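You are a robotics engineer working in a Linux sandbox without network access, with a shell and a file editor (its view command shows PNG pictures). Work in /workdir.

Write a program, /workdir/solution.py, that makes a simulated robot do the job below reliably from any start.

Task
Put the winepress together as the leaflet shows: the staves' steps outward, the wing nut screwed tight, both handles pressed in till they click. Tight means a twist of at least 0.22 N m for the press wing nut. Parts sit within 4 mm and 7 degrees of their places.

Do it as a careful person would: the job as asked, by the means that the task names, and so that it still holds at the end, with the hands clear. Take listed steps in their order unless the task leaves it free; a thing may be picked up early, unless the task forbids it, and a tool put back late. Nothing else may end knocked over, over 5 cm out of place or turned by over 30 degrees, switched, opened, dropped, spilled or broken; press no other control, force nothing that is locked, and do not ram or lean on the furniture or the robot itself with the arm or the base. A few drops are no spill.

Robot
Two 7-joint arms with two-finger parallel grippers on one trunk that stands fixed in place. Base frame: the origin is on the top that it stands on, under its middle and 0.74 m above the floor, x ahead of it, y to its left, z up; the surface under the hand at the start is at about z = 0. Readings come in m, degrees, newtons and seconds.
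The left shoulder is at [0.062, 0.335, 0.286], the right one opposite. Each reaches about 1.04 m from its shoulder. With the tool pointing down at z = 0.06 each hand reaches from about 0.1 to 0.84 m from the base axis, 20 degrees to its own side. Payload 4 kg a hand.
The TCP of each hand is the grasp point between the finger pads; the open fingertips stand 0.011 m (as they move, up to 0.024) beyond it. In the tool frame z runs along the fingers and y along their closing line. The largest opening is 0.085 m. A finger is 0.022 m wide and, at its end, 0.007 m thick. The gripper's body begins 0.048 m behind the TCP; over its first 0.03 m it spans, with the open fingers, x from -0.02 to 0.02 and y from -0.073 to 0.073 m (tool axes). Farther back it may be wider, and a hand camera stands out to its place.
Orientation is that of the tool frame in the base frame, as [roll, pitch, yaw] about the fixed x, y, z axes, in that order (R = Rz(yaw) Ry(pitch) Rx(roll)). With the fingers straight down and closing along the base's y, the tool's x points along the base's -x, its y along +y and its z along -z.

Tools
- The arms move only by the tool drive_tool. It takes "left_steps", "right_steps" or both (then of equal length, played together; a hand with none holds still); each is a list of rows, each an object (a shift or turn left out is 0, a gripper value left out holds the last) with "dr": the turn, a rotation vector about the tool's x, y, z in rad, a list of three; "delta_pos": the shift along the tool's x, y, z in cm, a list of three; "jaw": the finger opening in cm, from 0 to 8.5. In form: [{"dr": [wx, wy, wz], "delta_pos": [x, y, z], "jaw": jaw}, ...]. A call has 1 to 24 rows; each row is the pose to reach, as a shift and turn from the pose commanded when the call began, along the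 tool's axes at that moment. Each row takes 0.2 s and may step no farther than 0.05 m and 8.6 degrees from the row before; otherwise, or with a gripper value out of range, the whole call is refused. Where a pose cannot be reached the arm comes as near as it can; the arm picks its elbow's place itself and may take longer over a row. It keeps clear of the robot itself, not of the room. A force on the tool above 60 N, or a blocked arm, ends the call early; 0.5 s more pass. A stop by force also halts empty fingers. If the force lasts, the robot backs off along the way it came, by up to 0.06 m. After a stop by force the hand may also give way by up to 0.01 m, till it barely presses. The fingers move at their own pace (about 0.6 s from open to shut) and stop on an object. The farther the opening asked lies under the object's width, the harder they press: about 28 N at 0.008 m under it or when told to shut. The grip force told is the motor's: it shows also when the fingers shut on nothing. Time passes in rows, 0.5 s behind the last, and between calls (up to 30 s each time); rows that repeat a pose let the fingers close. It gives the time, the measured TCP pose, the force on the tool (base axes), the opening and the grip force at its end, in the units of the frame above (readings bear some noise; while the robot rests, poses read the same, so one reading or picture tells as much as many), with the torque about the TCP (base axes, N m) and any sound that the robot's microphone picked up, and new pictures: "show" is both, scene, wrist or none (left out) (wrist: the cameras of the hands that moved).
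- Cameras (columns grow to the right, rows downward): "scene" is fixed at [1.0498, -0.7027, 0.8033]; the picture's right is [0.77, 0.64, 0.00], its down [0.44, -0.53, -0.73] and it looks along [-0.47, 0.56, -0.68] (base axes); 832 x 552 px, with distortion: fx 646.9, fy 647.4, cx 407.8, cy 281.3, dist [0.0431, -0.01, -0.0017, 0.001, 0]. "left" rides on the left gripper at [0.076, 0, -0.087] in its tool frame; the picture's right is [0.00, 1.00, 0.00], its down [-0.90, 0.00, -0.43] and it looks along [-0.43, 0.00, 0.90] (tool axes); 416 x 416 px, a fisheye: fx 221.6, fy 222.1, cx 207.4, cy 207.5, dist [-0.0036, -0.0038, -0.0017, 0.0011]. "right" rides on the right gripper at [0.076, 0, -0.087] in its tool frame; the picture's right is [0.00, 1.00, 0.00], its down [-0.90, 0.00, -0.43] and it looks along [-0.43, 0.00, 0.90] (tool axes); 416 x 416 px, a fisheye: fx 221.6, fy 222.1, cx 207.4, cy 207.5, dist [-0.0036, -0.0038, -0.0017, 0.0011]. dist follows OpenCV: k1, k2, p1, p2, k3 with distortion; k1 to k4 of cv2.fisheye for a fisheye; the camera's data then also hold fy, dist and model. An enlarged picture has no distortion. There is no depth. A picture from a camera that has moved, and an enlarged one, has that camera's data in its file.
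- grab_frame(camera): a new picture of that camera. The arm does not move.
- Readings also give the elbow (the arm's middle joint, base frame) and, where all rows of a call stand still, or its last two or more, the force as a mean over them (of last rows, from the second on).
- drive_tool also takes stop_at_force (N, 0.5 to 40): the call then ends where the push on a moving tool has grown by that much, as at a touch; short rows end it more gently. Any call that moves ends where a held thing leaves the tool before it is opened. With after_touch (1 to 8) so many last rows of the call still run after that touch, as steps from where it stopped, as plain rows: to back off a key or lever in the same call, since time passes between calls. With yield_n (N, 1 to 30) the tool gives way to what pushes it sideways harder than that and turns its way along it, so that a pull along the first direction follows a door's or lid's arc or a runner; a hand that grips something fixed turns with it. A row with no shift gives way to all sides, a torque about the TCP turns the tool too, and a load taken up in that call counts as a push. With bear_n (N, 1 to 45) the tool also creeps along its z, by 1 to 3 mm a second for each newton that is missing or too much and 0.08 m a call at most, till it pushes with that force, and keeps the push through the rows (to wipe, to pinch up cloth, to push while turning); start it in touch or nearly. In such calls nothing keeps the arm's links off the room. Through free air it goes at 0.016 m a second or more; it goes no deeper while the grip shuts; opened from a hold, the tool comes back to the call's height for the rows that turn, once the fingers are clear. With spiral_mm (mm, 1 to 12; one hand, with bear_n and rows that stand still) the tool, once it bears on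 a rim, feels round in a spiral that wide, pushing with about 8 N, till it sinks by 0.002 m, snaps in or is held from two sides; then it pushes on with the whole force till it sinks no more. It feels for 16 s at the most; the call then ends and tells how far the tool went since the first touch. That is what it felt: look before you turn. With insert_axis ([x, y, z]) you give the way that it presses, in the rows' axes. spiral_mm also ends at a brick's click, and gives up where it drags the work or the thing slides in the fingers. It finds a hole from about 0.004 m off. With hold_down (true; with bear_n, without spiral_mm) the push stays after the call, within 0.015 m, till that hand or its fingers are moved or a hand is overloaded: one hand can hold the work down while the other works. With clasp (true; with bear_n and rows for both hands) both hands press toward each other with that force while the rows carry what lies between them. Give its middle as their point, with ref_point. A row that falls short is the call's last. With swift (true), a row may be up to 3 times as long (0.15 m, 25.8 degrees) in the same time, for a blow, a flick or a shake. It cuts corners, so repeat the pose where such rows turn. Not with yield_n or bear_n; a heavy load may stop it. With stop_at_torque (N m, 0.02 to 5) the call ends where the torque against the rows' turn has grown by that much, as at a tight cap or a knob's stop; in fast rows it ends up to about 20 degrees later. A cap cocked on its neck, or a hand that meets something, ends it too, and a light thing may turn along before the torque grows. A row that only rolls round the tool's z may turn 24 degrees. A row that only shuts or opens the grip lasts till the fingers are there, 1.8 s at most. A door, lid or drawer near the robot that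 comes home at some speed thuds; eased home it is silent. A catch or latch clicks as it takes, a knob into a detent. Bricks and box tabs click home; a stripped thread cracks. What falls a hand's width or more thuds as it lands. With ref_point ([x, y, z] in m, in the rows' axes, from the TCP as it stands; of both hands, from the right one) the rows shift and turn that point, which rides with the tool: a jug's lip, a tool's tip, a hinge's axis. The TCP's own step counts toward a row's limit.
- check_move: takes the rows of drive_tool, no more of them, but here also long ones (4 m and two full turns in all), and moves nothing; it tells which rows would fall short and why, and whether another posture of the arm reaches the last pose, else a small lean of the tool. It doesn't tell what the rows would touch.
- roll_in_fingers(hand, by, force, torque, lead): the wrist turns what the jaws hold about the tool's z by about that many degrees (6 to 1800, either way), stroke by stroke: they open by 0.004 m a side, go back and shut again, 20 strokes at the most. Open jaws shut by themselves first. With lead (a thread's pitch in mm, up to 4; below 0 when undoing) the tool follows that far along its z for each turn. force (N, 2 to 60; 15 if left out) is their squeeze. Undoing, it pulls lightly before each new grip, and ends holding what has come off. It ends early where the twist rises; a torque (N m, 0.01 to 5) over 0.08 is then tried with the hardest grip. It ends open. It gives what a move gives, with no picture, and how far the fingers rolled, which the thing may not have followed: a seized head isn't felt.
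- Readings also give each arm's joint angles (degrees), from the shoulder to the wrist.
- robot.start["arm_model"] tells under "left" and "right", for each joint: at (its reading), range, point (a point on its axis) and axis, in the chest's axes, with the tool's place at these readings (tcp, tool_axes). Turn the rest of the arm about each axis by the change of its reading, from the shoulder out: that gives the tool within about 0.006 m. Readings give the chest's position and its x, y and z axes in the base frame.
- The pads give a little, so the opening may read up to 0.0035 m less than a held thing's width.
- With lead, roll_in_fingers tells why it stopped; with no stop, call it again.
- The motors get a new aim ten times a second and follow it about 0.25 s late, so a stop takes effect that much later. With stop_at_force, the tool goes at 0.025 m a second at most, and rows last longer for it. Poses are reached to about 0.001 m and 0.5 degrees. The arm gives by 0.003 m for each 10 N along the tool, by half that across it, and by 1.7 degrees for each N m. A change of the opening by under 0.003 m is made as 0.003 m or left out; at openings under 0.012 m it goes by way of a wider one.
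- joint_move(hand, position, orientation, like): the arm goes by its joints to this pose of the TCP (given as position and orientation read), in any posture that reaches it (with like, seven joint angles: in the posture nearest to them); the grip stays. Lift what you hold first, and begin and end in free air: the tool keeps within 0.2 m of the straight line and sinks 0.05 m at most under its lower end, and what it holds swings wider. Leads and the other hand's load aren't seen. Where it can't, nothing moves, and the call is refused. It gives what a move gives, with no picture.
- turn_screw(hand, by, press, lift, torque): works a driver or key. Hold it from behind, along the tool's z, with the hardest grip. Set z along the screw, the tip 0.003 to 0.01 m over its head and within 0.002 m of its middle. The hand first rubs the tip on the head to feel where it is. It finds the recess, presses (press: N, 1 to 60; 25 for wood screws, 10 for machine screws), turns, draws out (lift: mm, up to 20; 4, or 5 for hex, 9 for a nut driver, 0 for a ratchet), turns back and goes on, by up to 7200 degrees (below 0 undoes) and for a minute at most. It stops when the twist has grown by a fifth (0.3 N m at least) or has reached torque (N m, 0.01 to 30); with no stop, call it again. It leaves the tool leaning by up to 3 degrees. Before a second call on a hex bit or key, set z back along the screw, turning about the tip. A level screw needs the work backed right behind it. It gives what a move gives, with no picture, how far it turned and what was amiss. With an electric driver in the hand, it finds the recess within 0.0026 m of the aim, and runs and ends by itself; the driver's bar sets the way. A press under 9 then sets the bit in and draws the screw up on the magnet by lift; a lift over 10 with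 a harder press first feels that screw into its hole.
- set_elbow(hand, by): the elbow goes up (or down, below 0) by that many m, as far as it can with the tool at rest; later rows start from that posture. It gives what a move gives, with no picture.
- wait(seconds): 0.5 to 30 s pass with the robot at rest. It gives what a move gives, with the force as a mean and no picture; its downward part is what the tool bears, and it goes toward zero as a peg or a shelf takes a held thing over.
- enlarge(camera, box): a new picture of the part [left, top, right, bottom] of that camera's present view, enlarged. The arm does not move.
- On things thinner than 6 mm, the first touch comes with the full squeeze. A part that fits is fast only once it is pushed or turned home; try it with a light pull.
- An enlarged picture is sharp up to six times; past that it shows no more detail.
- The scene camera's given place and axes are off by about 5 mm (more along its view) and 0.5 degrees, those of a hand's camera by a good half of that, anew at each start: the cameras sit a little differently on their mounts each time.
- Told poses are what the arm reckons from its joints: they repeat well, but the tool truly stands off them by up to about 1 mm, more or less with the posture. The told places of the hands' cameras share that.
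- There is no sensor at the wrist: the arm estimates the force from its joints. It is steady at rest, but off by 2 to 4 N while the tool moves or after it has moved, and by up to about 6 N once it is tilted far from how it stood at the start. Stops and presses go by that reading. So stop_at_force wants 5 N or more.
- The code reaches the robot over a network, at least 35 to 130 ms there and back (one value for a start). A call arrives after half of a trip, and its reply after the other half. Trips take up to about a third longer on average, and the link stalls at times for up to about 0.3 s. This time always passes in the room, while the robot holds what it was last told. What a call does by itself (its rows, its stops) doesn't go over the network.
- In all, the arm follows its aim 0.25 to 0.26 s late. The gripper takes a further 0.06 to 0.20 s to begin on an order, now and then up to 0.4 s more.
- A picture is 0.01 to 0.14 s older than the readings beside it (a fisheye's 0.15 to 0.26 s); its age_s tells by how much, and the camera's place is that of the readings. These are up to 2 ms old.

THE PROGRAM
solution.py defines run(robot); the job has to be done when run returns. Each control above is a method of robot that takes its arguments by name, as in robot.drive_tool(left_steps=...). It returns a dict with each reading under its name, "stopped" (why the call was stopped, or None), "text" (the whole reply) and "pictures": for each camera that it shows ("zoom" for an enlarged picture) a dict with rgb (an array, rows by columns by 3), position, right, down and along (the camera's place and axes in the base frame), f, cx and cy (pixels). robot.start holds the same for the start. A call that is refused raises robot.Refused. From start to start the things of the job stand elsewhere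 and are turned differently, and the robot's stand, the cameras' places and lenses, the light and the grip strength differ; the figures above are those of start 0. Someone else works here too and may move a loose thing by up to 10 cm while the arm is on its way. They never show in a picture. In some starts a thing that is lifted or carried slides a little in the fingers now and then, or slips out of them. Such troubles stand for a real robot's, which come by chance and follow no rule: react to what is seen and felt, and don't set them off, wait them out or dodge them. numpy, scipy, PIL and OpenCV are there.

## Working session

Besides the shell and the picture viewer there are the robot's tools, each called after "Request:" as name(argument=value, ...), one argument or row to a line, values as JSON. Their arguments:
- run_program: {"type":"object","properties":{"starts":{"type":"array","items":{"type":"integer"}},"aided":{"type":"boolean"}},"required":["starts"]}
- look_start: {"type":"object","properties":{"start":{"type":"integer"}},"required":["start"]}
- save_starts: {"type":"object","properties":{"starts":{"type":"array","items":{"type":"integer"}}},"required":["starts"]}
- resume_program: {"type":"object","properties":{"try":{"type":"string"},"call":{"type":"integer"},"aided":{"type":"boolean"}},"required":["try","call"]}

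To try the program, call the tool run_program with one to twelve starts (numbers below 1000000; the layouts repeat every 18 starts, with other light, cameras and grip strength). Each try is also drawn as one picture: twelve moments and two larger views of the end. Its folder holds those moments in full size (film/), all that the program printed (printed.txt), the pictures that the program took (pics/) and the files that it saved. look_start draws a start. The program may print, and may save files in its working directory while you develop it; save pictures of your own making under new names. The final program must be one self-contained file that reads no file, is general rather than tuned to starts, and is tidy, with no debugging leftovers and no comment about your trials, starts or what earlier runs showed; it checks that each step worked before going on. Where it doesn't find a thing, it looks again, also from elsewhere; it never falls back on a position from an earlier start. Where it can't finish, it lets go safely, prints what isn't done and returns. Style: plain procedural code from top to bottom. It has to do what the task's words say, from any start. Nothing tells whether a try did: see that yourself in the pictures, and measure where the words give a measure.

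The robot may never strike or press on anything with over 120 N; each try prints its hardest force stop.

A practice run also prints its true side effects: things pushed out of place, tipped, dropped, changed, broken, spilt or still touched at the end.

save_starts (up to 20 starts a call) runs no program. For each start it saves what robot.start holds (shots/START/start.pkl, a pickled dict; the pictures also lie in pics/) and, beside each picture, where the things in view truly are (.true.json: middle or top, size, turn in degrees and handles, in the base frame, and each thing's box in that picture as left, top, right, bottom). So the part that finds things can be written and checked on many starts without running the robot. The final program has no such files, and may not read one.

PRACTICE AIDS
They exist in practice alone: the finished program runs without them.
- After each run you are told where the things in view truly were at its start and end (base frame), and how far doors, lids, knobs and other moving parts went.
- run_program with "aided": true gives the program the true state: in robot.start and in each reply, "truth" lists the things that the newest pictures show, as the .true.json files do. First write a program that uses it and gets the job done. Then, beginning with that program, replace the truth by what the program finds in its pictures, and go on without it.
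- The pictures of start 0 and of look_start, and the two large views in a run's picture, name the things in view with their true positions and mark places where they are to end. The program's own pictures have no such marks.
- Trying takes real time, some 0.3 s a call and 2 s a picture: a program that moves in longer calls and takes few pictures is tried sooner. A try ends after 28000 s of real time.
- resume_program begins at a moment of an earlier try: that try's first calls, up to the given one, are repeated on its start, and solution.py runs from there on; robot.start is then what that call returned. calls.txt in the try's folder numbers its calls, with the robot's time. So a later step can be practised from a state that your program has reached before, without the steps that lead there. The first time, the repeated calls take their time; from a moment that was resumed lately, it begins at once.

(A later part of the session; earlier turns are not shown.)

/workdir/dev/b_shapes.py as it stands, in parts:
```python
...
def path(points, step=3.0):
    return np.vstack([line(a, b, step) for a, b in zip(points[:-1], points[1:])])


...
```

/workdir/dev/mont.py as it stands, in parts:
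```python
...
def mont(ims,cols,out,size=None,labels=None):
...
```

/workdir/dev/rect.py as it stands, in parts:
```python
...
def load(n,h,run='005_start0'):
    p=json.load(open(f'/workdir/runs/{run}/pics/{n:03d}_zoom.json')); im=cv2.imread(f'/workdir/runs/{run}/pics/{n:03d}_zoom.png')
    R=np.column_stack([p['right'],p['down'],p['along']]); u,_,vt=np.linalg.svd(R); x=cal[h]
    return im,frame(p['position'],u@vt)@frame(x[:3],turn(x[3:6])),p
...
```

```bash
cd /workdir; cat dev/d_fit.py dev/base.py
```

```text
# ---------------------------------------------------------------- pictures and edge fitting

MOUNT = {}


def make_view(picture, camera, solids=()):
    """A picture with its camera's data; solids are the robot's parts that may be in the way."""
    u, _, vt = np.linalg.svd(np.column_stack([picture['right'], picture['down'], picture['along']]))
    image = cv2.GaussianBlur(np.asarray(picture['rgb'], np.float32), (0, 0), 0.7)
    return dict(camera=camera, told=frame(picture['position'], u @ vt), nudge=np.zeros(6), image=image,
                f=np.array([picture['f'], picture.get('fy', picture['f'])]),
                c=np.array([picture['cx'], picture['cy']]), lens=picture.get('model'),
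                dist=picture.get('dist'), solids=list(solids))


def small_move(twist):
    return frame(twist[:3], turn(twist[3:]))


def camera_pose(view):
    return view['told'] @ small_move(MOUNT[view['camera']]['offset'] + view['nudge'])


def pixels(view, points):
    """Pixel places of points given in the camera's frame."""
    x, y, z = points[..., 0], points[..., 1], np.maximum(points[..., 2], 1e-4)
    k = view['dist']
    if view['lens'] == 'fisheye':
        r = np.maximum(np.hypot(x, y), 1e-9)
        a = np.arctan2(r, points[..., 2])
        s = a * a
        gain = a * (1 + s * (k[0] + s * (k[1] + s * (k[2] + s * k[3])))) / r
        x, y = x * gain, y * gain
    else:
        x, y = x / z, y / z
        if view['lens']:
            s = np.minimum(x * x + y * y, 1.2)
            gain = 1 + s * (k[0] + s * (k[1] + s * k[4]))
            x, y = (x * gain + 2 * k[2] * x * y + k[3] * (s + 2 * x * x),
                    y * gain + k[2] * (s + 2 * y * y) + 2 * k[3] * x * y)
    return np.stack([x, y], -1) * view['f'] + view['c']


def project(view, points):
    return pixels(view, carry(inverse(camera_pose(view)), points))


def in_picture(view, uv, margin=3):
    height, width = view['image'].shape[:2]
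    inside = ((uv >= margin) & (uv <= np.array([width, height]) - 1 - margin)).all(-1)
    if view['lens'] == 'fisheye':
        inside &= np.linalg.norm(uv - view['c'], axis=-1) < 1.02 * view['f'][0]
    return inside


def sample(image, uv):
    return cv2.remap(image, uv.astype(np.float32), None, cv2.INTER_LINEAR, borderMode=cv2.BORDER_REPLICATE)


def seen_edges(view, body, others):
    """The body's edge samples that this view can show, in the body's own frame."""
    eye = camera_pose(view)[:3, 3]
    own_eye = carry(inverse(body['pose']), eye)
    edges = outline(body['model'], own_eye)
    sight = unit(edges[:, :3] - own_eye)
    points = carry(body['pose'], edges[:, :3])
    keep = in_picture(view, project(view, points)) & (np.abs((sight * edges[:, 3:]).sum(1)) < 0.95)
    edges, points = edges[keep], points[keep]
    keep = ~hidden(edges[:, :3], own_eye, body['model']['solids'])
    keep &= ~hidden(points, eye, view['solids'], 0.0)
    for other in others:
        if other is not body:
            back = inverse(other['pose'])
            keep &= ~hidden(carry(back, points), carry(back, eye), other['model']['solids'])
    return edges[keep]


def match_edges(view, pose, edges, reach):
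    """Looks across each edge sample, up to reach, for the picture's edge.

    Gives each sample's place, the direction it was searched in (camera axes), how far off the
    edge was found, and how clear it is (0 to 1).
    """
    relative = inverse(camera_pose(view)) @ pose
    points = carry(relative, edges[:, :3])
    uv = pixels(view, points)
    slopes = np.stack([pixels(view, points + 1e-5 * axis) - uv for axis in (X, Y, Z)], -1) / 1e-5
    tangent = unit(np.einsum('nij,nj->ni', slopes, edges[:, 3:] @ relative[:3, :3].T))
    normal = tangent[:, ::-1] * (1, -1)
    across = np.einsum('ni,nij->nj', normal, slopes)
    scale = np.linalg.norm(across, axis=1)
    span = np.maximum(reach * scale, 2.0)
    steps = int(np.clip(np.ceil(np.median(span)), 4, 24))
    pitch = span / steps
    offsets = np.arange(-steps - 3, steps + 4)[None] * pitch[:, None]
    places = uv[:, None] + offsets[..., None] * normal[:, None]
    spread = np.clip(0.5 * MM * scale, 0.7, 2.0)[:, None, None] * tangent[:, None]
    strips = [sample(view['image'], places + k * spread) for k in (-2, -1, 0, 1, 2)]
    profile = np.mean(strips, 0)
    light = profile[:, 2:-2].mean(-1) + 40
    wide = (profile[:, 4:] - profile[:, :-4] + profile[:, 3:-1] - profile[:, 1:-3]) / 6
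    strength = np.linalg.norm(wide, axis=-1) / np.minimum(pitch, 1)[:, None] / light
    lengthwise = np.linalg.norm(strips[3] - strips[1], axis=-1)[:, 2:-2] / light
    lengthwise /= 2 * np.linalg.norm(spread, axis=-1)
    before, here, after = strength[:, :-2], strength[:, 1:-1], strength[:, 2:]
    clear = np.maximum(here - 0.7 * lengthwise[:, 1:-1] - 0.004, 0) * ((here >= before) & (here > after))
    clear = clear / (clear + 0.02)
    merit = clear * (here / here.max(1, keepdims=True).clip(1e-9)) ** 0.3
    merit *= np.exp(-0.8 * (np.arange(-steps, steps + 1) / steps) ** 2)
    row, best = np.arange(len(uv)), merit.argmax(1)
    a, b, c = before[row, best], here[row, best], after[row, best]
    fraction = np.clip(0.5 * (a - c) / np.minimum(a - 2 * b + c, -1e-9), -0.5, 0.5)
    miss = (best - steps + fraction) * pitch / scale
    return points, across / scale[:, None], miss, clear[row, best], scale


def make_body(model, pose, freedom=None):
    """A model at a pose; freedom is its spread (shift and turn, base axes), None if it is fixed."""
    return dict(model=model, pose=np.array(pose, float), freedom=freedom)


def fit(views, bodies, reaches, others=(), cameras=(), nudged=False):
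    """Moves the free bodies, and the mounts of the named cameras, till edges and pictures agree.

    With nudged, each view may also move by as much as an arm misjudges its own pose. Each body
    gets its support: the share of its visible edges that the pictures show.
    """
    free = [b for b in bodies if b['freedom'] is not None]
    starts = [b['pose'].copy() for b in free]
    size = 6 * (len(free) + len(cameras) + len(views) * nudged)
    column = {id(b): 6 * k for k, b in enumerate(free)}
    column.update({c: 6 * (len(free) + k) for k, c in enumerate(cameras)})
    if nudged:
        column.update({id(v): 6 * (len(free) + len(cameras) + k) for k, v in enumerate(views)})
    everything = list(bodies) + [o for o in others if not any(o is b for b in bodies)]
    normal = np.eye(size)
    for reach in reaches:
        pairs = [(v, b, seen_edges(v, b, everything)) for v in views for b in bodies]
        pairs = [pair for pair in pairs if len(pair[2]) >= 4]
        for _ in range(2):
            prior, offset = np.zeros((size, size)), np.zeros(size)
            for body, start in zip(free, starts):
                at = slice(column[id(body)], column[id(body)] + 6)
                spread = np.asarray(body['freedom'], float)
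                prior[at, at] = np.diag(spread ** -2.0) if spread.ndim == 1 else np.linalg.inv(spread)
                offset[at] = np.r_[body['pose'][:3, 3] - start[:3, 3], turn_vector(body['pose'] @ inverse(start))]
            for camera in cameras:
                at = slice(column[camera], column[camera] + 6)
                prior[at, at] = np.diag(MOUNT[camera]['spread'] ** -2.0)
                offset[at] = MOUNT[camera]['offset']
            for view in views if nudged else ():
                at = slice(column[id(view)], column[id(view)] + 6)
                prior[at, at] = np.diag(np.repeat([0.3 * MM, 0.05 * DEG], 3) ** -2.0)
                offset[at] = view['nudge']
            rows, misses, weights, widths = [np.zeros((0, size))], [[]], [[]], [[]]
            for view, body, edges in pairs:
                points, across, miss, clear, scale = match_edges(view, body['pose'], edges, reach)
                block = np.zeros((len(miss), size))
                if id(body) in column:
                    eye = camera_pose(view)
                    way = across @ eye[:3, :3].T
                    lever = carry(eye, points) - body['pose'][:3, 3]
                    block[:, column[id(body)]:][:, :6] = np.hstack([way, np.cross(lever, way)])
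                for key in (view['camera'], id(view)):
                    if key in column:
                        block[:, column[key]:][:, :6] = -np.hstack([across, np.cross(points, across)])
                noise = np.hypot(np.hypot(0.2 * MM, 0.4 / scale), 0.1 * reach)
                rows.append(block)
                misses.append(miss)
                weights.append(clear / noise ** 2 * min(1, 60 / len(miss)))
                widths.append(np.hypot(noise, 0.25 * reach))
            rows, misses, weights, widths = map(np.concatenate, (rows, misses, weights, widths))
            step = np.zeros(size)
            for loose in (3, 2, 1, 1) if size else ():
                trust = weights / (1 + ((misses - rows @ step) / (widths * loose)) ** 2) ** 1.5
                normal = prior + rows.T @ (rows * trust[:, None])
                step = np.linalg.solve(normal, rows.T @ (trust * misses) - prior @ offset)
            for body in free:
                move = step[column[id(body)]:][:6]
                body['pose'] = frame(body['pose'][:3, 3] + move[:3], turn(move[3:]) @ body['pose'][:3, :3])
            for camera in cameras:
                MOUNT[camera]['offset'] = MOUNT[camera]['offset'] + step[column[camera]:][:6]
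            for view in views if nudged else ():
                view['nudge'] = view['nudge'] + step[column[id(view)]:][:6]
    spread = np.sqrt(np.abs(np.diag(np.linalg.inv(normal)))) if size else None
    for body in bodies:
        body['support'], body['shown'] = support(views, body, everything)
        if id(body) in column:
            body['doubt'] = spread[column[id(body)]:][:6]


def support(views, body, others=()):
    """The share of a body's visible edges that lie on edges of the pictures, and their number."""
    votes = []
    for view in views:
        edges = seen_edges(view, body, others)
        if len(edges) >= 4:
            _, _, miss, clear, scale = match_edges(view, body['pose'], edges, 1.2 * MM)
            votes.extend(np.minimum(2 * clear, 1) * (np.abs(miss) < np.maximum(0.8 * MM, 1 / scale)))
    return (float(np.mean(votes)) if votes else 0.0), len(votes)


def reset_mounts():
    for camera, shift, angle in (('left', 3, 0.35), ('right', 3, 0.35), ('scene', 8, 0.6)):
        MOUNT[camera] = dict(offset=np.zeros(6), spread=np.repeat([shift * MM, angle * DEG], 3))
import numpy as np, pickle, cv2
from scipy.spatial.transform import Rotation as Rot
S={'log':[]}
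def note(r):
    S.setdefault('r',{}).update(r)
    return r
def pose(h):
    r=S['r']; return np.array(r[h+'_position']), Rot.from_euler('xyz',r[h+'_orientation'],degrees=True).as_matrix()
def down(yaw,tilt=0):
    return Rot.from_euler('xyz',[180,tilt,yaw],degrees=True).as_matrix()
def go(robot,h,p,R,jaw=None,step=0.04,quiet=False,**kw):
    p0,R0=pose(h)
    d=R0.T@(np.array(p)-p0); w=Rot.from_matrix(R0.T@R).as_rotvec()
    n=int(max(1,np.ceil(np.linalg.norm(d)/step),np.ceil(np.linalg.norm(w)/0.145)))
    rows=[{'delta_pos':(100*d*k/n).tolist(),'dr':(w*k/n).tolist()} for k in range(1,n+1)]
    if n<24: rows.append(dict(rows[-1]))
    if jaw is not None:
        for r in rows: r['jaw']=jaw*100
    r=note(robot.drive_tool(**{h+'_steps':rows},**kw))
    p1,R1=pose(h)
    if not quiet: print(h,'t',r['clock'],'at',p1,'err mm',np.round((p1-p)*1000,1),'deg',np.round(np.degrees(Rot.from_matrix(R1@R.T).as_rotvec()),2),r['stopped'],'F',r[h+'_force'],'q',r[h+'_joint angles'])
    return r
CAM=np.array([0.076,0,-0.087]); ALONG=np.array([-0.43,0,0.903])
def aim(target,yaw,tilt,dist):
    R=down(yaw,tilt)
    return np.array(target)-R@(ALONG*dist+CAM),R
def zoom(robot,h,centre,rad):
    if h=='scene':
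        c=robot.start['pictures']['scene']; v=np.array([c['right'],c['down'],c['along']])@(np.array(centre)-c['position'])
        u=c['cx']+c['f']*v[0]/v[2]; w=c['cy']+c['f']*v[1]/v[2]; s=c['f']*rad/v[2]
    else:
        p,R=pose(h); v=np.array([[0,1,0],[-.903,0,-.43],ALONG])@(R.T@(np.array(centre)-p)-CAM)
        th=np.arctan2(np.hypot(*v[:2]),v[2]); k=222*th/max(np.hypot(*v[:2]),1e-9)
        u=207.5+k*v[0]; w=207.5+k*v[1]; s=222*np.arctan(rad/np.linalg.norm(v))
    W,H=(832,552) if h=='scene' else (416,416)
    r=note(robot.enlarge(camera=h,box=[int(max(0,u-s)),int(max(0,w-s)),int(min(W,u+s)),int(min(H,w+s))]))
    r['cam']=h; r['pose']=None if h=='scene' else pose(h); S['log'].append(r)
    return r
def grab(robot,h):
    r=note(robot.grab_frame(camera=h)); r['cam']=h; r['pose']=None if h=='scene' else pose(h); S['log'].append(r); return r
```

```bash
cd /workdir; cat dev/meas.py dev/mont.py dev/rect.py
```

```text
import sys,pickle,json; sys.path.insert(0,'/workdir/dev')
from mont import mont
exec(''.join(open('/workdir/dev/'+f).read() for f in ['a_geom.py','b_shapes.py','d_fit.py']))
np.set_printoptions(precision=2,suppress=True,linewidth=160)
def V(n,h,run='005_start0',kind='zoom'):
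    p=json.load(open(f'/workdir/runs/{run}/pics/{n:03d}_{kind}.json')); p['rgb']=cv2.imread(f'/workdir/runs/{run}/pics/{n:03d}_{kind}.png')[...,::-1]
    return make_view(p,h)
def draw(v,bodies,others=(),k=2):
    im=cv2.resize(np.clip(v['image'],0,255).astype('u1')[...,::-1],None,fx=k,fy=k,interpolation=cv2.INTER_CUBIC)
    for b in bodies:
        e=seen_edges(v,b,list(bodies)+list(others))
        if len(e)<4: continue
        uv=project(v,carry(b['pose'],e[:,:3])); _,_,miss,clear,sc=match_edges(v,b['pose'],e,1.2*MM)
        for p,m,c,s in zip(uv,miss,clear,sc):
            cv2.circle(im,tuple(np.round((p+.5)*k-.5).astype(int)),1,(0,255,255) if c>.25 and abs(m)<max(.8*MM,1/s) else (255,0,255),-1)
    return im
def shape_fit(build,P,names,items,reach=1.2*MM,rounds=4,cameras=(),nudged=False,others=()):
    """items: list of (views, body); alternates pose fits and shape steps"""
    for it in range(rounds):
        m=build(**P)
        for vs,b in items:
            b['model']=m; fit(vs,[b],[reach],cameras=cameras,nudged=nudged,others=others)
        A=[];r=[];w=[]
        for q,(vs,b) in enumerate(items):
          for v in vs:
            eye=camera_pose(v); oe=carry(inverse(b['pose']),eye[:3,3]); allE=outline(m,oe); e=seen_edges(v,b,others)
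            if len(e)<4: continue
            idx=[np.abs(allE-x).sum(1).argmin() for x in e]
            pts,ac,miss,clear,sc=match_edges(v,b['pose'],e,reach); way=ac@eye[:3,:3].T; own=way@b['pose'][:3,:3]
            J=np.zeros((len(e),len(names)+6*len(items)))
            for k,n in enumerate(names):
                E2=outline(build(**{**P,n:P[n]+1e-4}),oe)
                if len(E2)!=len(allE): E2=2*allE-outline(build(**{**P,n:P[n]-1e-4}),oe)
                J[:,k]=((E2[idx,:3]-allE[idx,:3])*own).sum(1)/1e-4/MM
            J[:,len(names)+6*q:][:,:6]=np.hstack([way,np.cross(carry(eye,pts)-b['pose'][:3,3],way)])*b['freedom']/MM
            A.append(J);r.append(miss/MM);w.append(clear)
        A,r,w=map(np.concatenate,(A,r,w)); x=np.zeros(A.shape[1]); pr=np.diag([.05]*len(names)+[.1]*6*len(items))
        for _ in range(5):
            t=w/(1+((r-A@x)/.35)**2); x=np.linalg.solve(A.T@(A*t[:,None])+pr,A.T@(t*r))
        for k,n in enumerate(names): P[n]=float(P[n]+x[k])
        for q,(vs,b) in enumerate(items):
            mv=x[len(names)+6*q:][:6]*b['freedom']; b['pose']=frame(b['pose'][:3,3]+mv[:3],turn(mv[3:])@b['pose'][:3,:3])
    print({n:round(P[n],2) for n in names},'med',np.median(abs(r[w>.3])).round(3),[(b['pose'][:3,3]*1000,round(yaw_of(b['pose'])/DEG,1),round(b['support'],2)) for _,b in items])
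reset_mounts()
cal=pickle.load(open('/workdir/dev/cal0.pkl','rb'))
for h in cal: MOUNT[h]['offset']=cal[h].copy()
FLAT=np.array([5*MM,5*MM,1e-5,1e-4,1e-4,.2])
def joint_shape(P,names,items,reach=1.2*MM,rounds=5,cameras=(),quiet=False):
    """items: (views, body, build, others); one linear system over shapes, poses, mounts"""
    for it in range(rounds):
        A=[];r=[];w=[]; n0=len(names); n1=n0+6*len(items); N=n1+6*len(cameras)
        for q,(vs,b,build,others) in enumerate(items):
          m=b['model']=build(P); alt={n:build({**P,n:P[n]+1e-4}) for n in names}
          for v in vs:
            eye=camera_pose(v); oe=carry(inverse(b['pose']),eye[:3,3]); allE=outline(m,oe); e=seen_edges(v,b,others)
            if len(e)<4: continue
            idx=[np.abs(allE-x).sum(1).argmin() for x in e]
            pts,ac,miss,clear,sc=match_edges(v,b['pose'],e,reach); way=ac@eye[:3,:3].T; own=way@b['pose'][:3,:3]
            J=np.zeros((len(e),N))
            for k,n in enumerate(names):
                E2=outline(alt[n],oe)
                if len(E2)!=len(allE): E2=2*allE-outline(build({**P,n:P[n]-1e-4}),oe)
                J[:,k]=((E2[idx,:3]-allE[idx,:3])*own).sum(1)/1e-4/MM
            J[:,n0+6*q:][:,:6]=np.hstack([way,np.cross(carry(eye,pts)-b['pose'][:3,3],way)])*b['freedom']/MM
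            if v['camera'] in cameras: J[:,n1+6*cameras.index(v['camera']):][:,:6]=-np.hstack([ac,np.cross(pts,ac)])*MOUNT[v['camera']]['spread']/MM
            A.append(J);r.append(miss/MM);w.append(clear*min(1,150/len(e)))
        A,r,w=map(np.concatenate,(A,r,w)); x=np.zeros(N); pr=np.diag([.05]*n0+[.1]*(N-n0))
        for _ in range(5):
            t=w/(1+((r-A@x)/(reach/MM*.3))**2); x=np.linalg.solve(A.T@(A*t[:,None])+pr,A.T@(t*r))
        for k,n in enumerate(names): P[n]=float(P[n]+x[k])
        for q,(vs,b,_,_) in enumerate(items):
            mv=x[n0+6*q:][:6]*b['freedom']; b['pose']=frame(b['pose'][:3,3]+mv[:3],turn(mv[3:])@b['pose'][:3,:3])
        for k,c in enumerate(cameras): MOUNT[c]['offset']=MOUNT[c]['offset']+x[n1+6*k:][:6]*MOUNT[c]['spread']
    if quiet: return
    print({n:round(P[n],2) for n in names},'med',np.median(abs(r[w>.1])).round(3))
    for vs,b,_,o in items: print('  ',b['pose'][:3,3]*1000,round(yaw_of(b['pose'])/DEG,1),round(tilt_of(b['pose'])/DEG,1),np.round(support(vs,b,o),2))
    for h in cameras: print(h,MOUNT[h]['offset'][:3]*1000,MOUNT[h]['offset'][3:]/DEG)
from types import SimpleNamespace as NS
def stand(P):
    p=NS(**P); top=p.top
    sock=np.vstack([rectangle(p.a,p.b,-p.w,p.w,top,4),path([(p.a+3,-p.ow,top),(p.ob,-p.ow,top),(p.ob,p.ow,top),(p.a+3,p.ow,top)],4)])
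    edges=[spun(sock,k*36*DEG) for k in range(10)]+[circle(p.ro,p.rim,80),circle(p.ri,p.rim,80),circle(p.sr2,p.st,12)]
    sol=[drum(p.sr,top,p.st-3),drum(p.a/np.cos(18*DEG),40,top,sides=10)]
    for k in range(10):
        T=upright((0,0,0),k*36*DEG); sol+=[box(p.b,p.ob,-p.ow,p.ow,40,top,T),box(p.a,p.ob,p.w,p.ow,40,top,T),box(p.a,p.ob,-p.w,-p.ow,40,top,T)]
    return make_model(edges,sol,[((p.sr,top+3),(p.sr,130)),((p.sr3,135),(p.sr3,171))])
def stave(P):
    p=NS(**P); x0=-p.t0/2; prof=[(x0,0),(x0+p.t0,0),(x0+p.t0,p.h1),(x0+p.t1,p.h1),(x0+p.t1,p.h2),(x0+p.t2,p.h2),(x0+p.t2,p.h3),(x0+p.t3,100),(x0,100),(x0,0)]
    e=[path([(x,s*p.sw,z) for x,z in prof],2) for s in(1,-1)]+[line((x,-p.sw,z),(x,p.sw,z),2) for x,z in prof[:-1]]
    return make_model(e,[box(x0,x0+t,-p.sw,p.sw,0,h) for t,h in((p.t0,p.h1),(p.t1,p.h2),(p.t2,p.h3),(p.t3,100))])
def holder(P):
    p=NS(**P)
    return make_model([rectangle(-p.hx,p.hx,-p.hy,p.hy,p.hz,2),rectangle(-p.hX,p.hX,-p.hY,p.hY,p.hz,2)],[box(p.hx,p.hX,-p.hY,p.hY,0,p.hz),box(-p.hx,-p.hX,-p.hY,p.hY,0,p.hz),box(-p.hX,p.hX,p.hy,p.hY,0,p.hz),box(-p.hX,p.hX,-p.hy,-p.hY,0,p.hz)])
def block(P):
    p=NS(**P); s=p.bs
    return make_model([rectangle(-s,s,-s,s,25,2),rectangle(-s,s,-s,s,0,2),circle(p.bh,25,20)]+[line((i*s,j*s,0),(i*s,j*s,25),2) for i in(1,-1) for j in(1,-1)],[box(-s,s,-s,s,0,25)])
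def plate(P):
    p=NS(**P)
    return make_model([circle(p.pr,p.pt,80),circle(p.pr,0,80),circle(p.phr,45,30),circle(p.ph,45,20)],[drum(p.pr,0,p.pt),drum(p.phr,0,45)],[((p.phr,p.pt+2),(p.phr,45))])
def collar(P):
    p=NS(**P)
    return make_model([circle(p.cr,9,50),circle(p.cr,0,50),circle(p.ch,9,24)],[drum(p.cr,0,9)])
def hoop(k):
  def f(P):
    ri,ro,le,lw,lt=[P[k+n] for n in('i','o','e','w','t')]
    lug=np.vstack([path([(ro+1,-lw,z),(le,-lw,z),(le,lw,z),(ro+1,lw,z)],2) for z in(0,lt)])
    return make_model([circle(ro,14,100),circle(ri,14,100),circle(ro,0,100),circle(ri,0,100),lug,spun(lug,np.pi)],ring_wall(ri,ro,0,14,30)+[box(ri+1,le,-lw,lw,0,lt),box(-ri-1,-le,-lw,lw,0,lt)])
  return f
def nut(P):
    p=NS(**P); x0=np.sqrt(p.nr**2-p.nw**2)+1
    arm=np.vstack([path([(x0,-p.nw,z),(p.nl,-p.nw,z),(p.nl,p.nw,z),(x0,p.nw,z)],2) for z in(p.nz0,p.nz1)]+[circle(p.nh,p.nz1,16,p.nx)])
    return make_model([arm,spun(arm,np.pi),circle(p.nr,p.nz,40),circle(p.nb,p.nz,20),circle(p.nr,0,40)],[box(-p.nl,p.nl,-p.nw,p.nw,p.nz0,p.nz1),drum(p.nr,0,p.nz)],[((p.nr,0),(p.nr,p.nz))])
import sys,cv2,numpy as np
def mont(ims,cols,out,size=None,labels=None):
    if size: ims=[cv2.resize(i,None,fx=size/max(i.shape[:2]),fy=size/max(i.shape[:2]),interpolation=cv2.INTER_CUBIC if size>max(i.shape[:2]) else cv2.INTER_AREA) for i in ims]
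    H=max(i.shape[0] for i in ims);W=max(i.shape[1] for i in ims)
    rows=(len(ims)+cols-1)//cols
    o=np.zeros((rows*H,cols*W,3),np.uint8)
    for k,i in enumerate(ims):
        o[k//cols*H:k//cols*H+i.shape[0],k%cols*W:k%cols*W+i.shape[1]]=i
        if labels: cv2.putText(o,str(labels[k]),(k%cols*W+3,k//cols*H+14),0,0.5,(0,255,255),1)
    cv2.imwrite(out,o)
if __name__=='__main__':
    cols=int(sys.argv[1]); size=int(sys.argv[2])
    mont([cv2.imread(f) for f in sys.argv[3:]],cols,'/workdir/pics/m.png',size,[f.split('/')[-1][:-4] for f in sys.argv[3:]])
import sys,pickle; sys.path.insert(0,'/workdir/dev')
from a_geom import *
from mont import mont
import json
cal=pickle.load(open('/workdir/dev/cal0.pkl','rb'))
def load(n,h,run='005_start0'):
    p=json.load(open(f'/workdir/runs/{run}/pics/{n:03d}_zoom.json')); im=cv2.imread(f'/workdir/runs/{run}/pics/{n:03d}_zoom.png')
    R=np.column_stack([p['right'],p['down'],p['along']]); u,_,vt=np.linalg.svd(R); x=cal[h]
    return im,frame(p['position'],u@vt)@frame(x[:3],turn(x[3:6])),p
def rect(v,plane,half,px,grid=5):
    im,T,p=v; a=np.arange(-half,half,px); g=np.stack(np.meshgrid(a,-a),-1); P=carry(inverse(T)@plane,np.dstack([g,0*g[...,0]]).reshape(-1,3)).reshape(len(a),len(a),3)
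    o=cv2.remap(im,(p['f']*P[...,0]/P[...,2]+p['cx']).astype('f'),(p['f']*P[...,1]/P[...,2]+p['cy']).astype('f'),cv2.INTER_CUBIC)
    return o
def ray(v,u,w):
    im,T,p=v; return T[:3,3],unit(T[:3,:3]@[(u-p['cx'])/p['f'],(w-p['cy'])/p['f'],1])
def tri(*rays):
    A=sum(np.eye(3)-np.outer(d,d) for c,d in rays); b=sum((np.eye(3)-np.outer(d,d))@c for c,d in rays); return np.linalg.solve(A,b)
def onplane(v,u,w,plane):
    c,d=ray(v,u,w); I=inverse(plane); c=carry(I,c); d=I[:3,:3]@d; return np.round((c-d*c[2]/d[2])[:2]*1000,1)
```

View /workdir/start0/pics/000_scene.png

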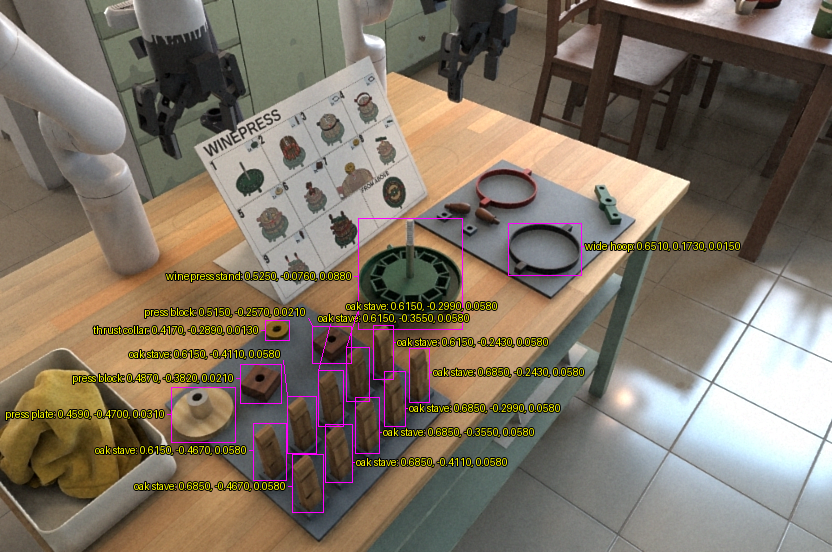

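```bash
cd /workdir; python3 -c "
import pickle,numpy as np
c=pickle.load(open('dev/cal1.pkl','rb')); print(c)
s=pickle.load(open('shots/0/start.pkl','rb')); print(s.keys()); print(s['arm_model']); print({k:(v if k!='rgb' else v.shape) for k,v in s['pictures']['scene'].items()})
"; cat shots/0/pics/000_scene.true.json | head -c 2500; ls shots/0/pics; cat solution.py | tail -40
```

```text
({'right': array([ 0.00149882, -0.00149868, -0.00092752, -0.00170558,  0.00022931,
        0.00315364]), 'left': array([-5.93452481e-05, -1.54406196e-03, -3.06974107e-03,  1.01049958e-03,
       -5.67447273e-04,  2.32356426e-04])}, {'top': 54.39057391281552, 'a': 46.83513930580204, 'b': 64.10530297171911, 'w': 12.114895709703678, 'ob': 67.58935416491516, 'ow': 15.351944227515583, 'rim': 48.44650698853608, 'ro': 89.75, 'ri': 86.04925699235622, 'sr': 6.554340973138873, 'st': 176.63142834453646, 'sr2': 5.100488783091304, 'sr3': 6.578341512298989, 't0': 17, 't1': 13.704419942076814, 't2': 10.748326678193086, 't3': 6.7204646934606425, 'h1': 39.6745602962243, 'h2': 77.90588816000484, 'h3': 92.43805681330807, 'sw': 12, 'hx': 9.892811448926924, 'hy': 10.020550869151856, 'hz': 10, 'hX': 14.52302853044961, 'hY': 14.925188179035475, 'bs': 21.730598452150133, 'bh': 7.450059095132354, 'pr': 43.95, 'pt': 12.620772447245402, 'phr': 14.951346709416798, 'ph': 6.84247882210325, 'cr': 18.97, 'ch': 8.038038233896392, 'wi': 63.86594413481943, 'wo': 66.35, 'we': 86.6692870641391, 'ww': 6.182102069167778, 'wt': 12.605742562361185, 'ri_': 0, 'Ri': 60.84329283538254, 'Ro': 63.57209246939071, 'Re': 83.27884175377544, 'Rw': 6.913734781034618, 'Rt': 13.937914914542446, 'nr': 16.03750180726924, 'nw': 9.63881799789238, 'nl': 57.590554077758235, 'nz0': -0.5119906753843935, 'nz1': 15.80483618495026, 'nz': 17.98370990208258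, 'nh': 5.098241811092647, 'nx': 46.016312404173576, 'nb': 6.5687022888530295})
dict_keys(['stopped', 'text', 'clock', 'left_position', 'left_orientation', 'left_force', 'left_torque', 'left_opening', 'left_grasp_force', 'left_joint angles', 'left_elbow', 'right_position', 'right_orientation', 'right_force', 'right_torque', 'right_opening', 'right_grasp_force', 'right_joint angles', 'right_elbow', 'chest position', 'chest axes', 'pictures', 'arm_model'])
{'left': {'at': [20.24, 35.59, -20.45, 50.04, 11.79, 95.98, 144.14], 'range': [[-175.0, 175.0], [-126.0, 126.0], [-175.0, 175.0], [2.0, 145.0], [-175.0, 175.0], [-117.0, 117.0], [-175.0, 175.0]], 'point': [[0.06, 0.33, -0.1283], [0.0619, 0.335, 0.0], [0.1789, 0.2987, 0.1711], [0.29, 0.2513, 0.3435], [0.4543, 0.1249, 0.3665], [0.5396, 0.0631, 0.3776], [0.5395, 0.0629, 0.2101]], 'axis': [[0.0, 0.0, -1.0], [0.3459, 0.9383, 0.0], [0.546, -0.2013, 0.8132], [0.5907, 0.7808, -0.2033], [0.806, -0.5826, 0.1043], [0.5858, 0.8104, -0.0001], [0.0, -0.0002, -1.0]], 'slides': [False, False, False, False, False, False, False], 'tcp': [0.5395, 0.0629, 0.0681], 'tool_axes': [[-1.0, 0.0, 0.0], [0.0, 1.0, -0.0002], [0.0, -0.0002, -1.0]]}, 'right': {'at': [110.31, -32.35, 64.58, 101.14, 28.88, 93.52, 132.24], 'range': [[-175.0, 175.0], [-126.0, 126.0], [-175.0, 175.0], [2.0, 145.0], [-175.0, 175.0], [-117.0, 117.0], [-175.0, 175.0]], 'point': [[0.06, -0.33, -0.1283], [0.065, -0.3281, 0.0], [0.1101, -0.4315, 0.1778], [0.1449, -0.5335, 0.3586], [0.2807, -0.376, 0.3746], [0.3517, -0.2977, 0.3812], [0.3515, -0.2973, 0.2137]], 'axis': [[0.0, 0.0, 1.0], [-0.9378, -0.3471, 0.0], [-0.1857, 0.5019, -0.8448], [-0.6674, 0.5665, 0.4833], [-0.6717, -0.7382, -0.0622], [-0.7397, 0.6729, 0.0014], [0.0005, -0.0015, 1.0]], 'slides': [False, False, False, False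, False, False, False], 'tcp': [0.3514, -0.2971, 0.0717], 'tool_axes': [[-1.0, 0.0008, 0.0005], [0.0008, 1.0, 0.0015], [-0.0005, 0.0015, -1.0]]}}
{'position': array([ 1.0498, -0.7027,  0.8033]), 'right': array([0.7701, 0.6379, 0.    ]), 'down': array([ 0.436 , -0.5263, -0.73  ]), 'along': array([-0.4657,  0.5622, -0.6834]), 'f': 646.9, 'cx': 407.8, 'cy': 281.3, 'fy': 647.4, 'dist': array([ 0.0431, -0.01  , -0.0017,  0.001 ,  0.    ]), 'model': 'radial', 'age_s': 0.019, 'rgb': (552, 832, 3)}
{"time_s": 0.0, "things": [{"name": "winepress stand", "centre": [0.525, -0.076, 0.088], "size": [0.18, 0.197, 0.176], "yaw": -119.0, "tilt": 0, "foot_top_z": [0.0, 0.176], "box": [358, 218, 462, 329]}, {"name": "oak stave", "centre": [0.685, -0.467, 0.058], "size": [0.017, 0.024, 0.1], "yaw": 0.0, "tilt": 0, "foot_top_z": [0.008, 0.108], "box": [292, 454, 323, 512]}, {"name": "oak stave", "centre": [0.685, -0.411, 0.058], "size": [0.017, 0.024, 0.1], "yaw": 0.0, "tilt": 0, "foot_top_z": [0.008, 0.108], "box": [325, 424, 352, 482]}, {"name": "oak stave", "centre": [0.685, -0.355, 0.058], "size": [0.017, 0.024, 0.1], "yaw": 0.0, "tilt": 0, "foot_top_z": [0.008, 0.108], "box": [355, 397, 379, 453]}, {"name": "oak stave", "centre": [0.685, -0.299, 0.058], "size": [0.017, 0.024, 0.1], "yaw": 0.0, "tilt": 0, "foot_top_z": [0.008, 0.108], "box": [384, 371, 405, 426]}, {"name": "oak stave", "centre": [0.685, -0.243, 0.058], "size": [0.017, 0.024, 0.1], "yaw": 0.0, "tilt": 0, "foot_top_z": [0.008, 0.108], "box": [409, 348, 429, 402]}, {"name": "oak stave", "centre": [0.615, -0.467, 0.058], "size": [0.017, 0.024, 0.1], "yaw": 0.0, "tilt": 0, "foot_top_z": [0.008, 0.108], "box": [253, 423, 286, 480]}, {"name": "oak stave", "centre": [0.615, -0.411, 0.058], "size": [0.017, 0.024, 0.1], "yaw": 0.0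, "tilt": 0, "foot_top_z": [0.008, 0.108], "box": [287, 396, 316, 453]}, {"name": "oak stave", "centre": [0.615, -0.355, 0.058], "size": [0.017, 0.024, 0.1], "yaw": 0.0, "tilt": 0, "foot_top_z": [0.008, 0.108], "box": [318, 370, 343, 426]}, {"name": "oak stave", "centre": [0.615, -0.299, 0.058], "size": [0.017, 0.024, 0.1], "yaw": 0.0, "tilt": 0, "foot_top_z": [0.008, 0.108], "box": [346, 347, 369, 401]}, {"name": "oak stave", "centre": [0.615, -0.243, 0.058], "size": [0.017, 0.024, 0.1], "yaw": 0.0, "tilt": 0, "foot_top_z": [0.008, 0.108], "box": [373, 325, 393, 379]}, {"name": "press plate", "centre": [0.459, -0.47, 0.031], "size": [0.088, 0.088, 0.045], "yaw": -175.0, "tilt": 0, "foot_top_z": [0.008, 0.053], "box": [171, 387, 235, 442]}, {"name": "press block", "centre": [0.487, -0.382, 0.021], "size": [0.044, 0.044, 0.025], "yaw": 106.0, "tilt": 0, "foot_top_z": [0.008, 0.033], "box": [240, 364, 281, 403]}, {"name": "press block", "centre": [0.515, -0.257, 0.021], "size": [0.044, 0.044, 0.025], "yaw": 90.0, "tilt": 0, "foot_top_z": [0.008, 0.033], "box": [312, 326, 351, 363]}, {"name": "thrust collar", "centre": [0.417, -0.289, 0.013], "size": [0.038, 0.038, 0.009], "yaw"000_left.json
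000_left.png
000_left.true.json
000_right.json
000_right.png
000_right.true.json
000_scene.json
000_scene.png
000_scene.true.json
    return r
CAM=np.array([0.076,0,-0.087]); ALONG=np.array([-0.43,0,0.903])
def aim(target,yaw,tilt,dist):
    R=down(yaw,tilt)
    return np.array(target)-R@(ALONG*dist+CAM),R
def zoom(robot,h,centre,rad):
    if h=='scene':
        c=robot.start['pictures']['scene']; v=np.array([c['right'],c['down'],c['along']])@(np.array(centre)-c['position'])
        u=c['cx']+c['f']*v[0]/v[2]; w=c['cy']+c['f']*v[1]/v[2]; s=c['f']*rad/v[2]
    else:
        p,R=pose(h); v=np.array([[0,1,0],[-.903,0,-.43],ALONG])@(R.T@(np.array(centre)-p)-CAM)
        th=np.arctan2(np.hypot(*v[:2]),v[2]); k=222*th/max(np.hypot(*v[:2]),1e-9)
        u=207.5+k*v[0]; w=207.5+k*v[1]; s=222*np.arctan(rad/np.linalg.norm(v))
    W,H=(832,552) if h=='scene' else (416,416)
    r=note(robot.enlarge(camera=h,box=[int(max(0,u-s)),int(max(0,w-s)),int(min(W,u+s)),int(min(H,w+s))]))
    r['cam']=h; r['pose']=None if h=='scene' else pose(h); S['log'].append(r)
    return r
def grab(robot,h):
    r=note(robot.grab_frame(camera=h)); r['cam']=h; r['pose']=None if h=='scene' else pose(h); S['log'].append(r); return r
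def run(robot):
    note(robot.start)
    note(robot.joint_move(hand='left',position=[0.5,0.33,0.36],orientation=[180,0,0],like=[0,18,0,80,0,81,0]))
    note(robot.joint_move(hand='right',position=[0.5,-0.33,0.36],orientation=[180,0,0],like=[0,18,0,80,0,81,0]))
    r=robot.check_move(right_steps=[{'delta_pos':[10,0,0]},{'delta_pos':[50,0,0]}]); print({k:v for k,v in r.items() if k!='truth'})
    r=robot.check_move(right_steps=[{'delta_pos':[10,0,0]}]); print({k:v for k,v in r.items() if k!='truth'})
    go(robot,'right',[0.55,-0.2,0.30],down(0),jaw=0.085)
    p,R=aim([0.55,-0.2,0.37],90,55,0.36); go(robot,'left',[p[0],0.3,0.4],R); go(robot,'left',p,R)
    def z(c,rad):
        r=zoom(robot,'left',c,rad); r['other']=pose('right'); r['open']=S['r']['right_opening']
    z([0.55,-0.2,0.38],.14); z([0.55,-0.2,0.32],.07)
    go(robot,'right',[0.55,-0.2,0.30],down(-90))
    z([0.55,-0.2,0.38],.14)
    for j in (.085,.05,.03,0):
        note(robot.drive_tool(right_steps=[{'jaw':j*100}])); z([0.55,-0.2,0.33],.08)
    go(robot,'right',[0.5,-0.33,0.36],down(0),jaw=0.085)
    go(robot,'left',[0.5,0.1,0.36],down(0,10)); grab(robot,'left')
    go(robot,'right',[0.55,-0.25,0.3],down(-30,10)); grab(robot,'right')
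    zoom(robot,'right',[0.45,-0.65,0.05],.2)
    go(robot,'left',[0.5,0.06,0.22],down(0,20)); zoom(robot,'left',[0.33,0.075,0.04],.05)
    pickle.dump(S['log'],open('log.pkl','wb'))
```

```bash
cd /workdir; ls runs/005_start0/pics/*.png | wc -l; python3 dev/mont.py 8 240 $(ls runs/005_start0/pics/*_zoom.png | head -56)
```

```text
64
```

View /workdir/pics/m.png

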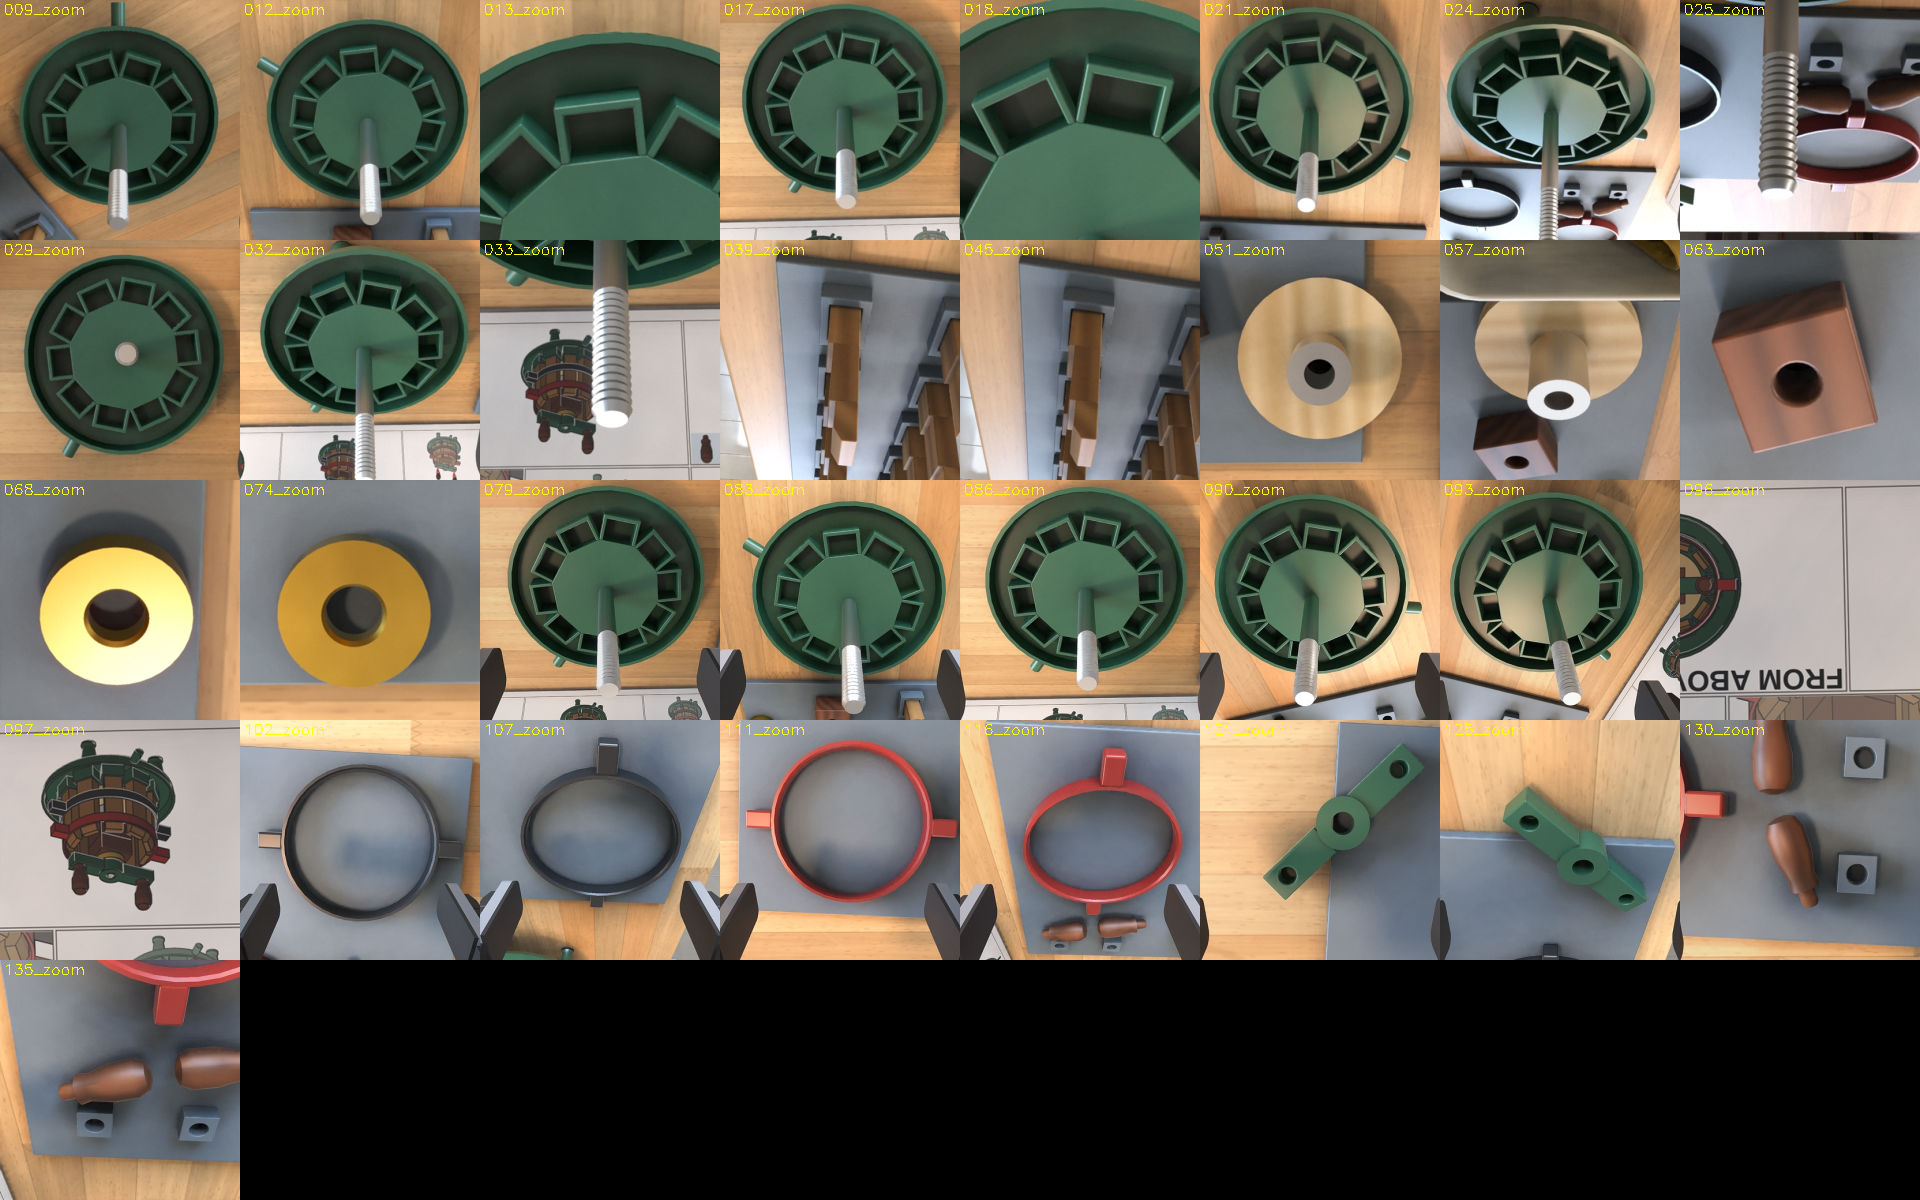

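```bash
cd /workdir; python3 - <<'E'
import sys; sys.path.insert(0,'dev')
from mont import mont
import cv2
mont([cv2.imread(f'shots/{k}/pics/000_scene.png') for k in range(18)],4,'pics/m.png',500,list(range(18)))
E
```

```text
(no output)
```

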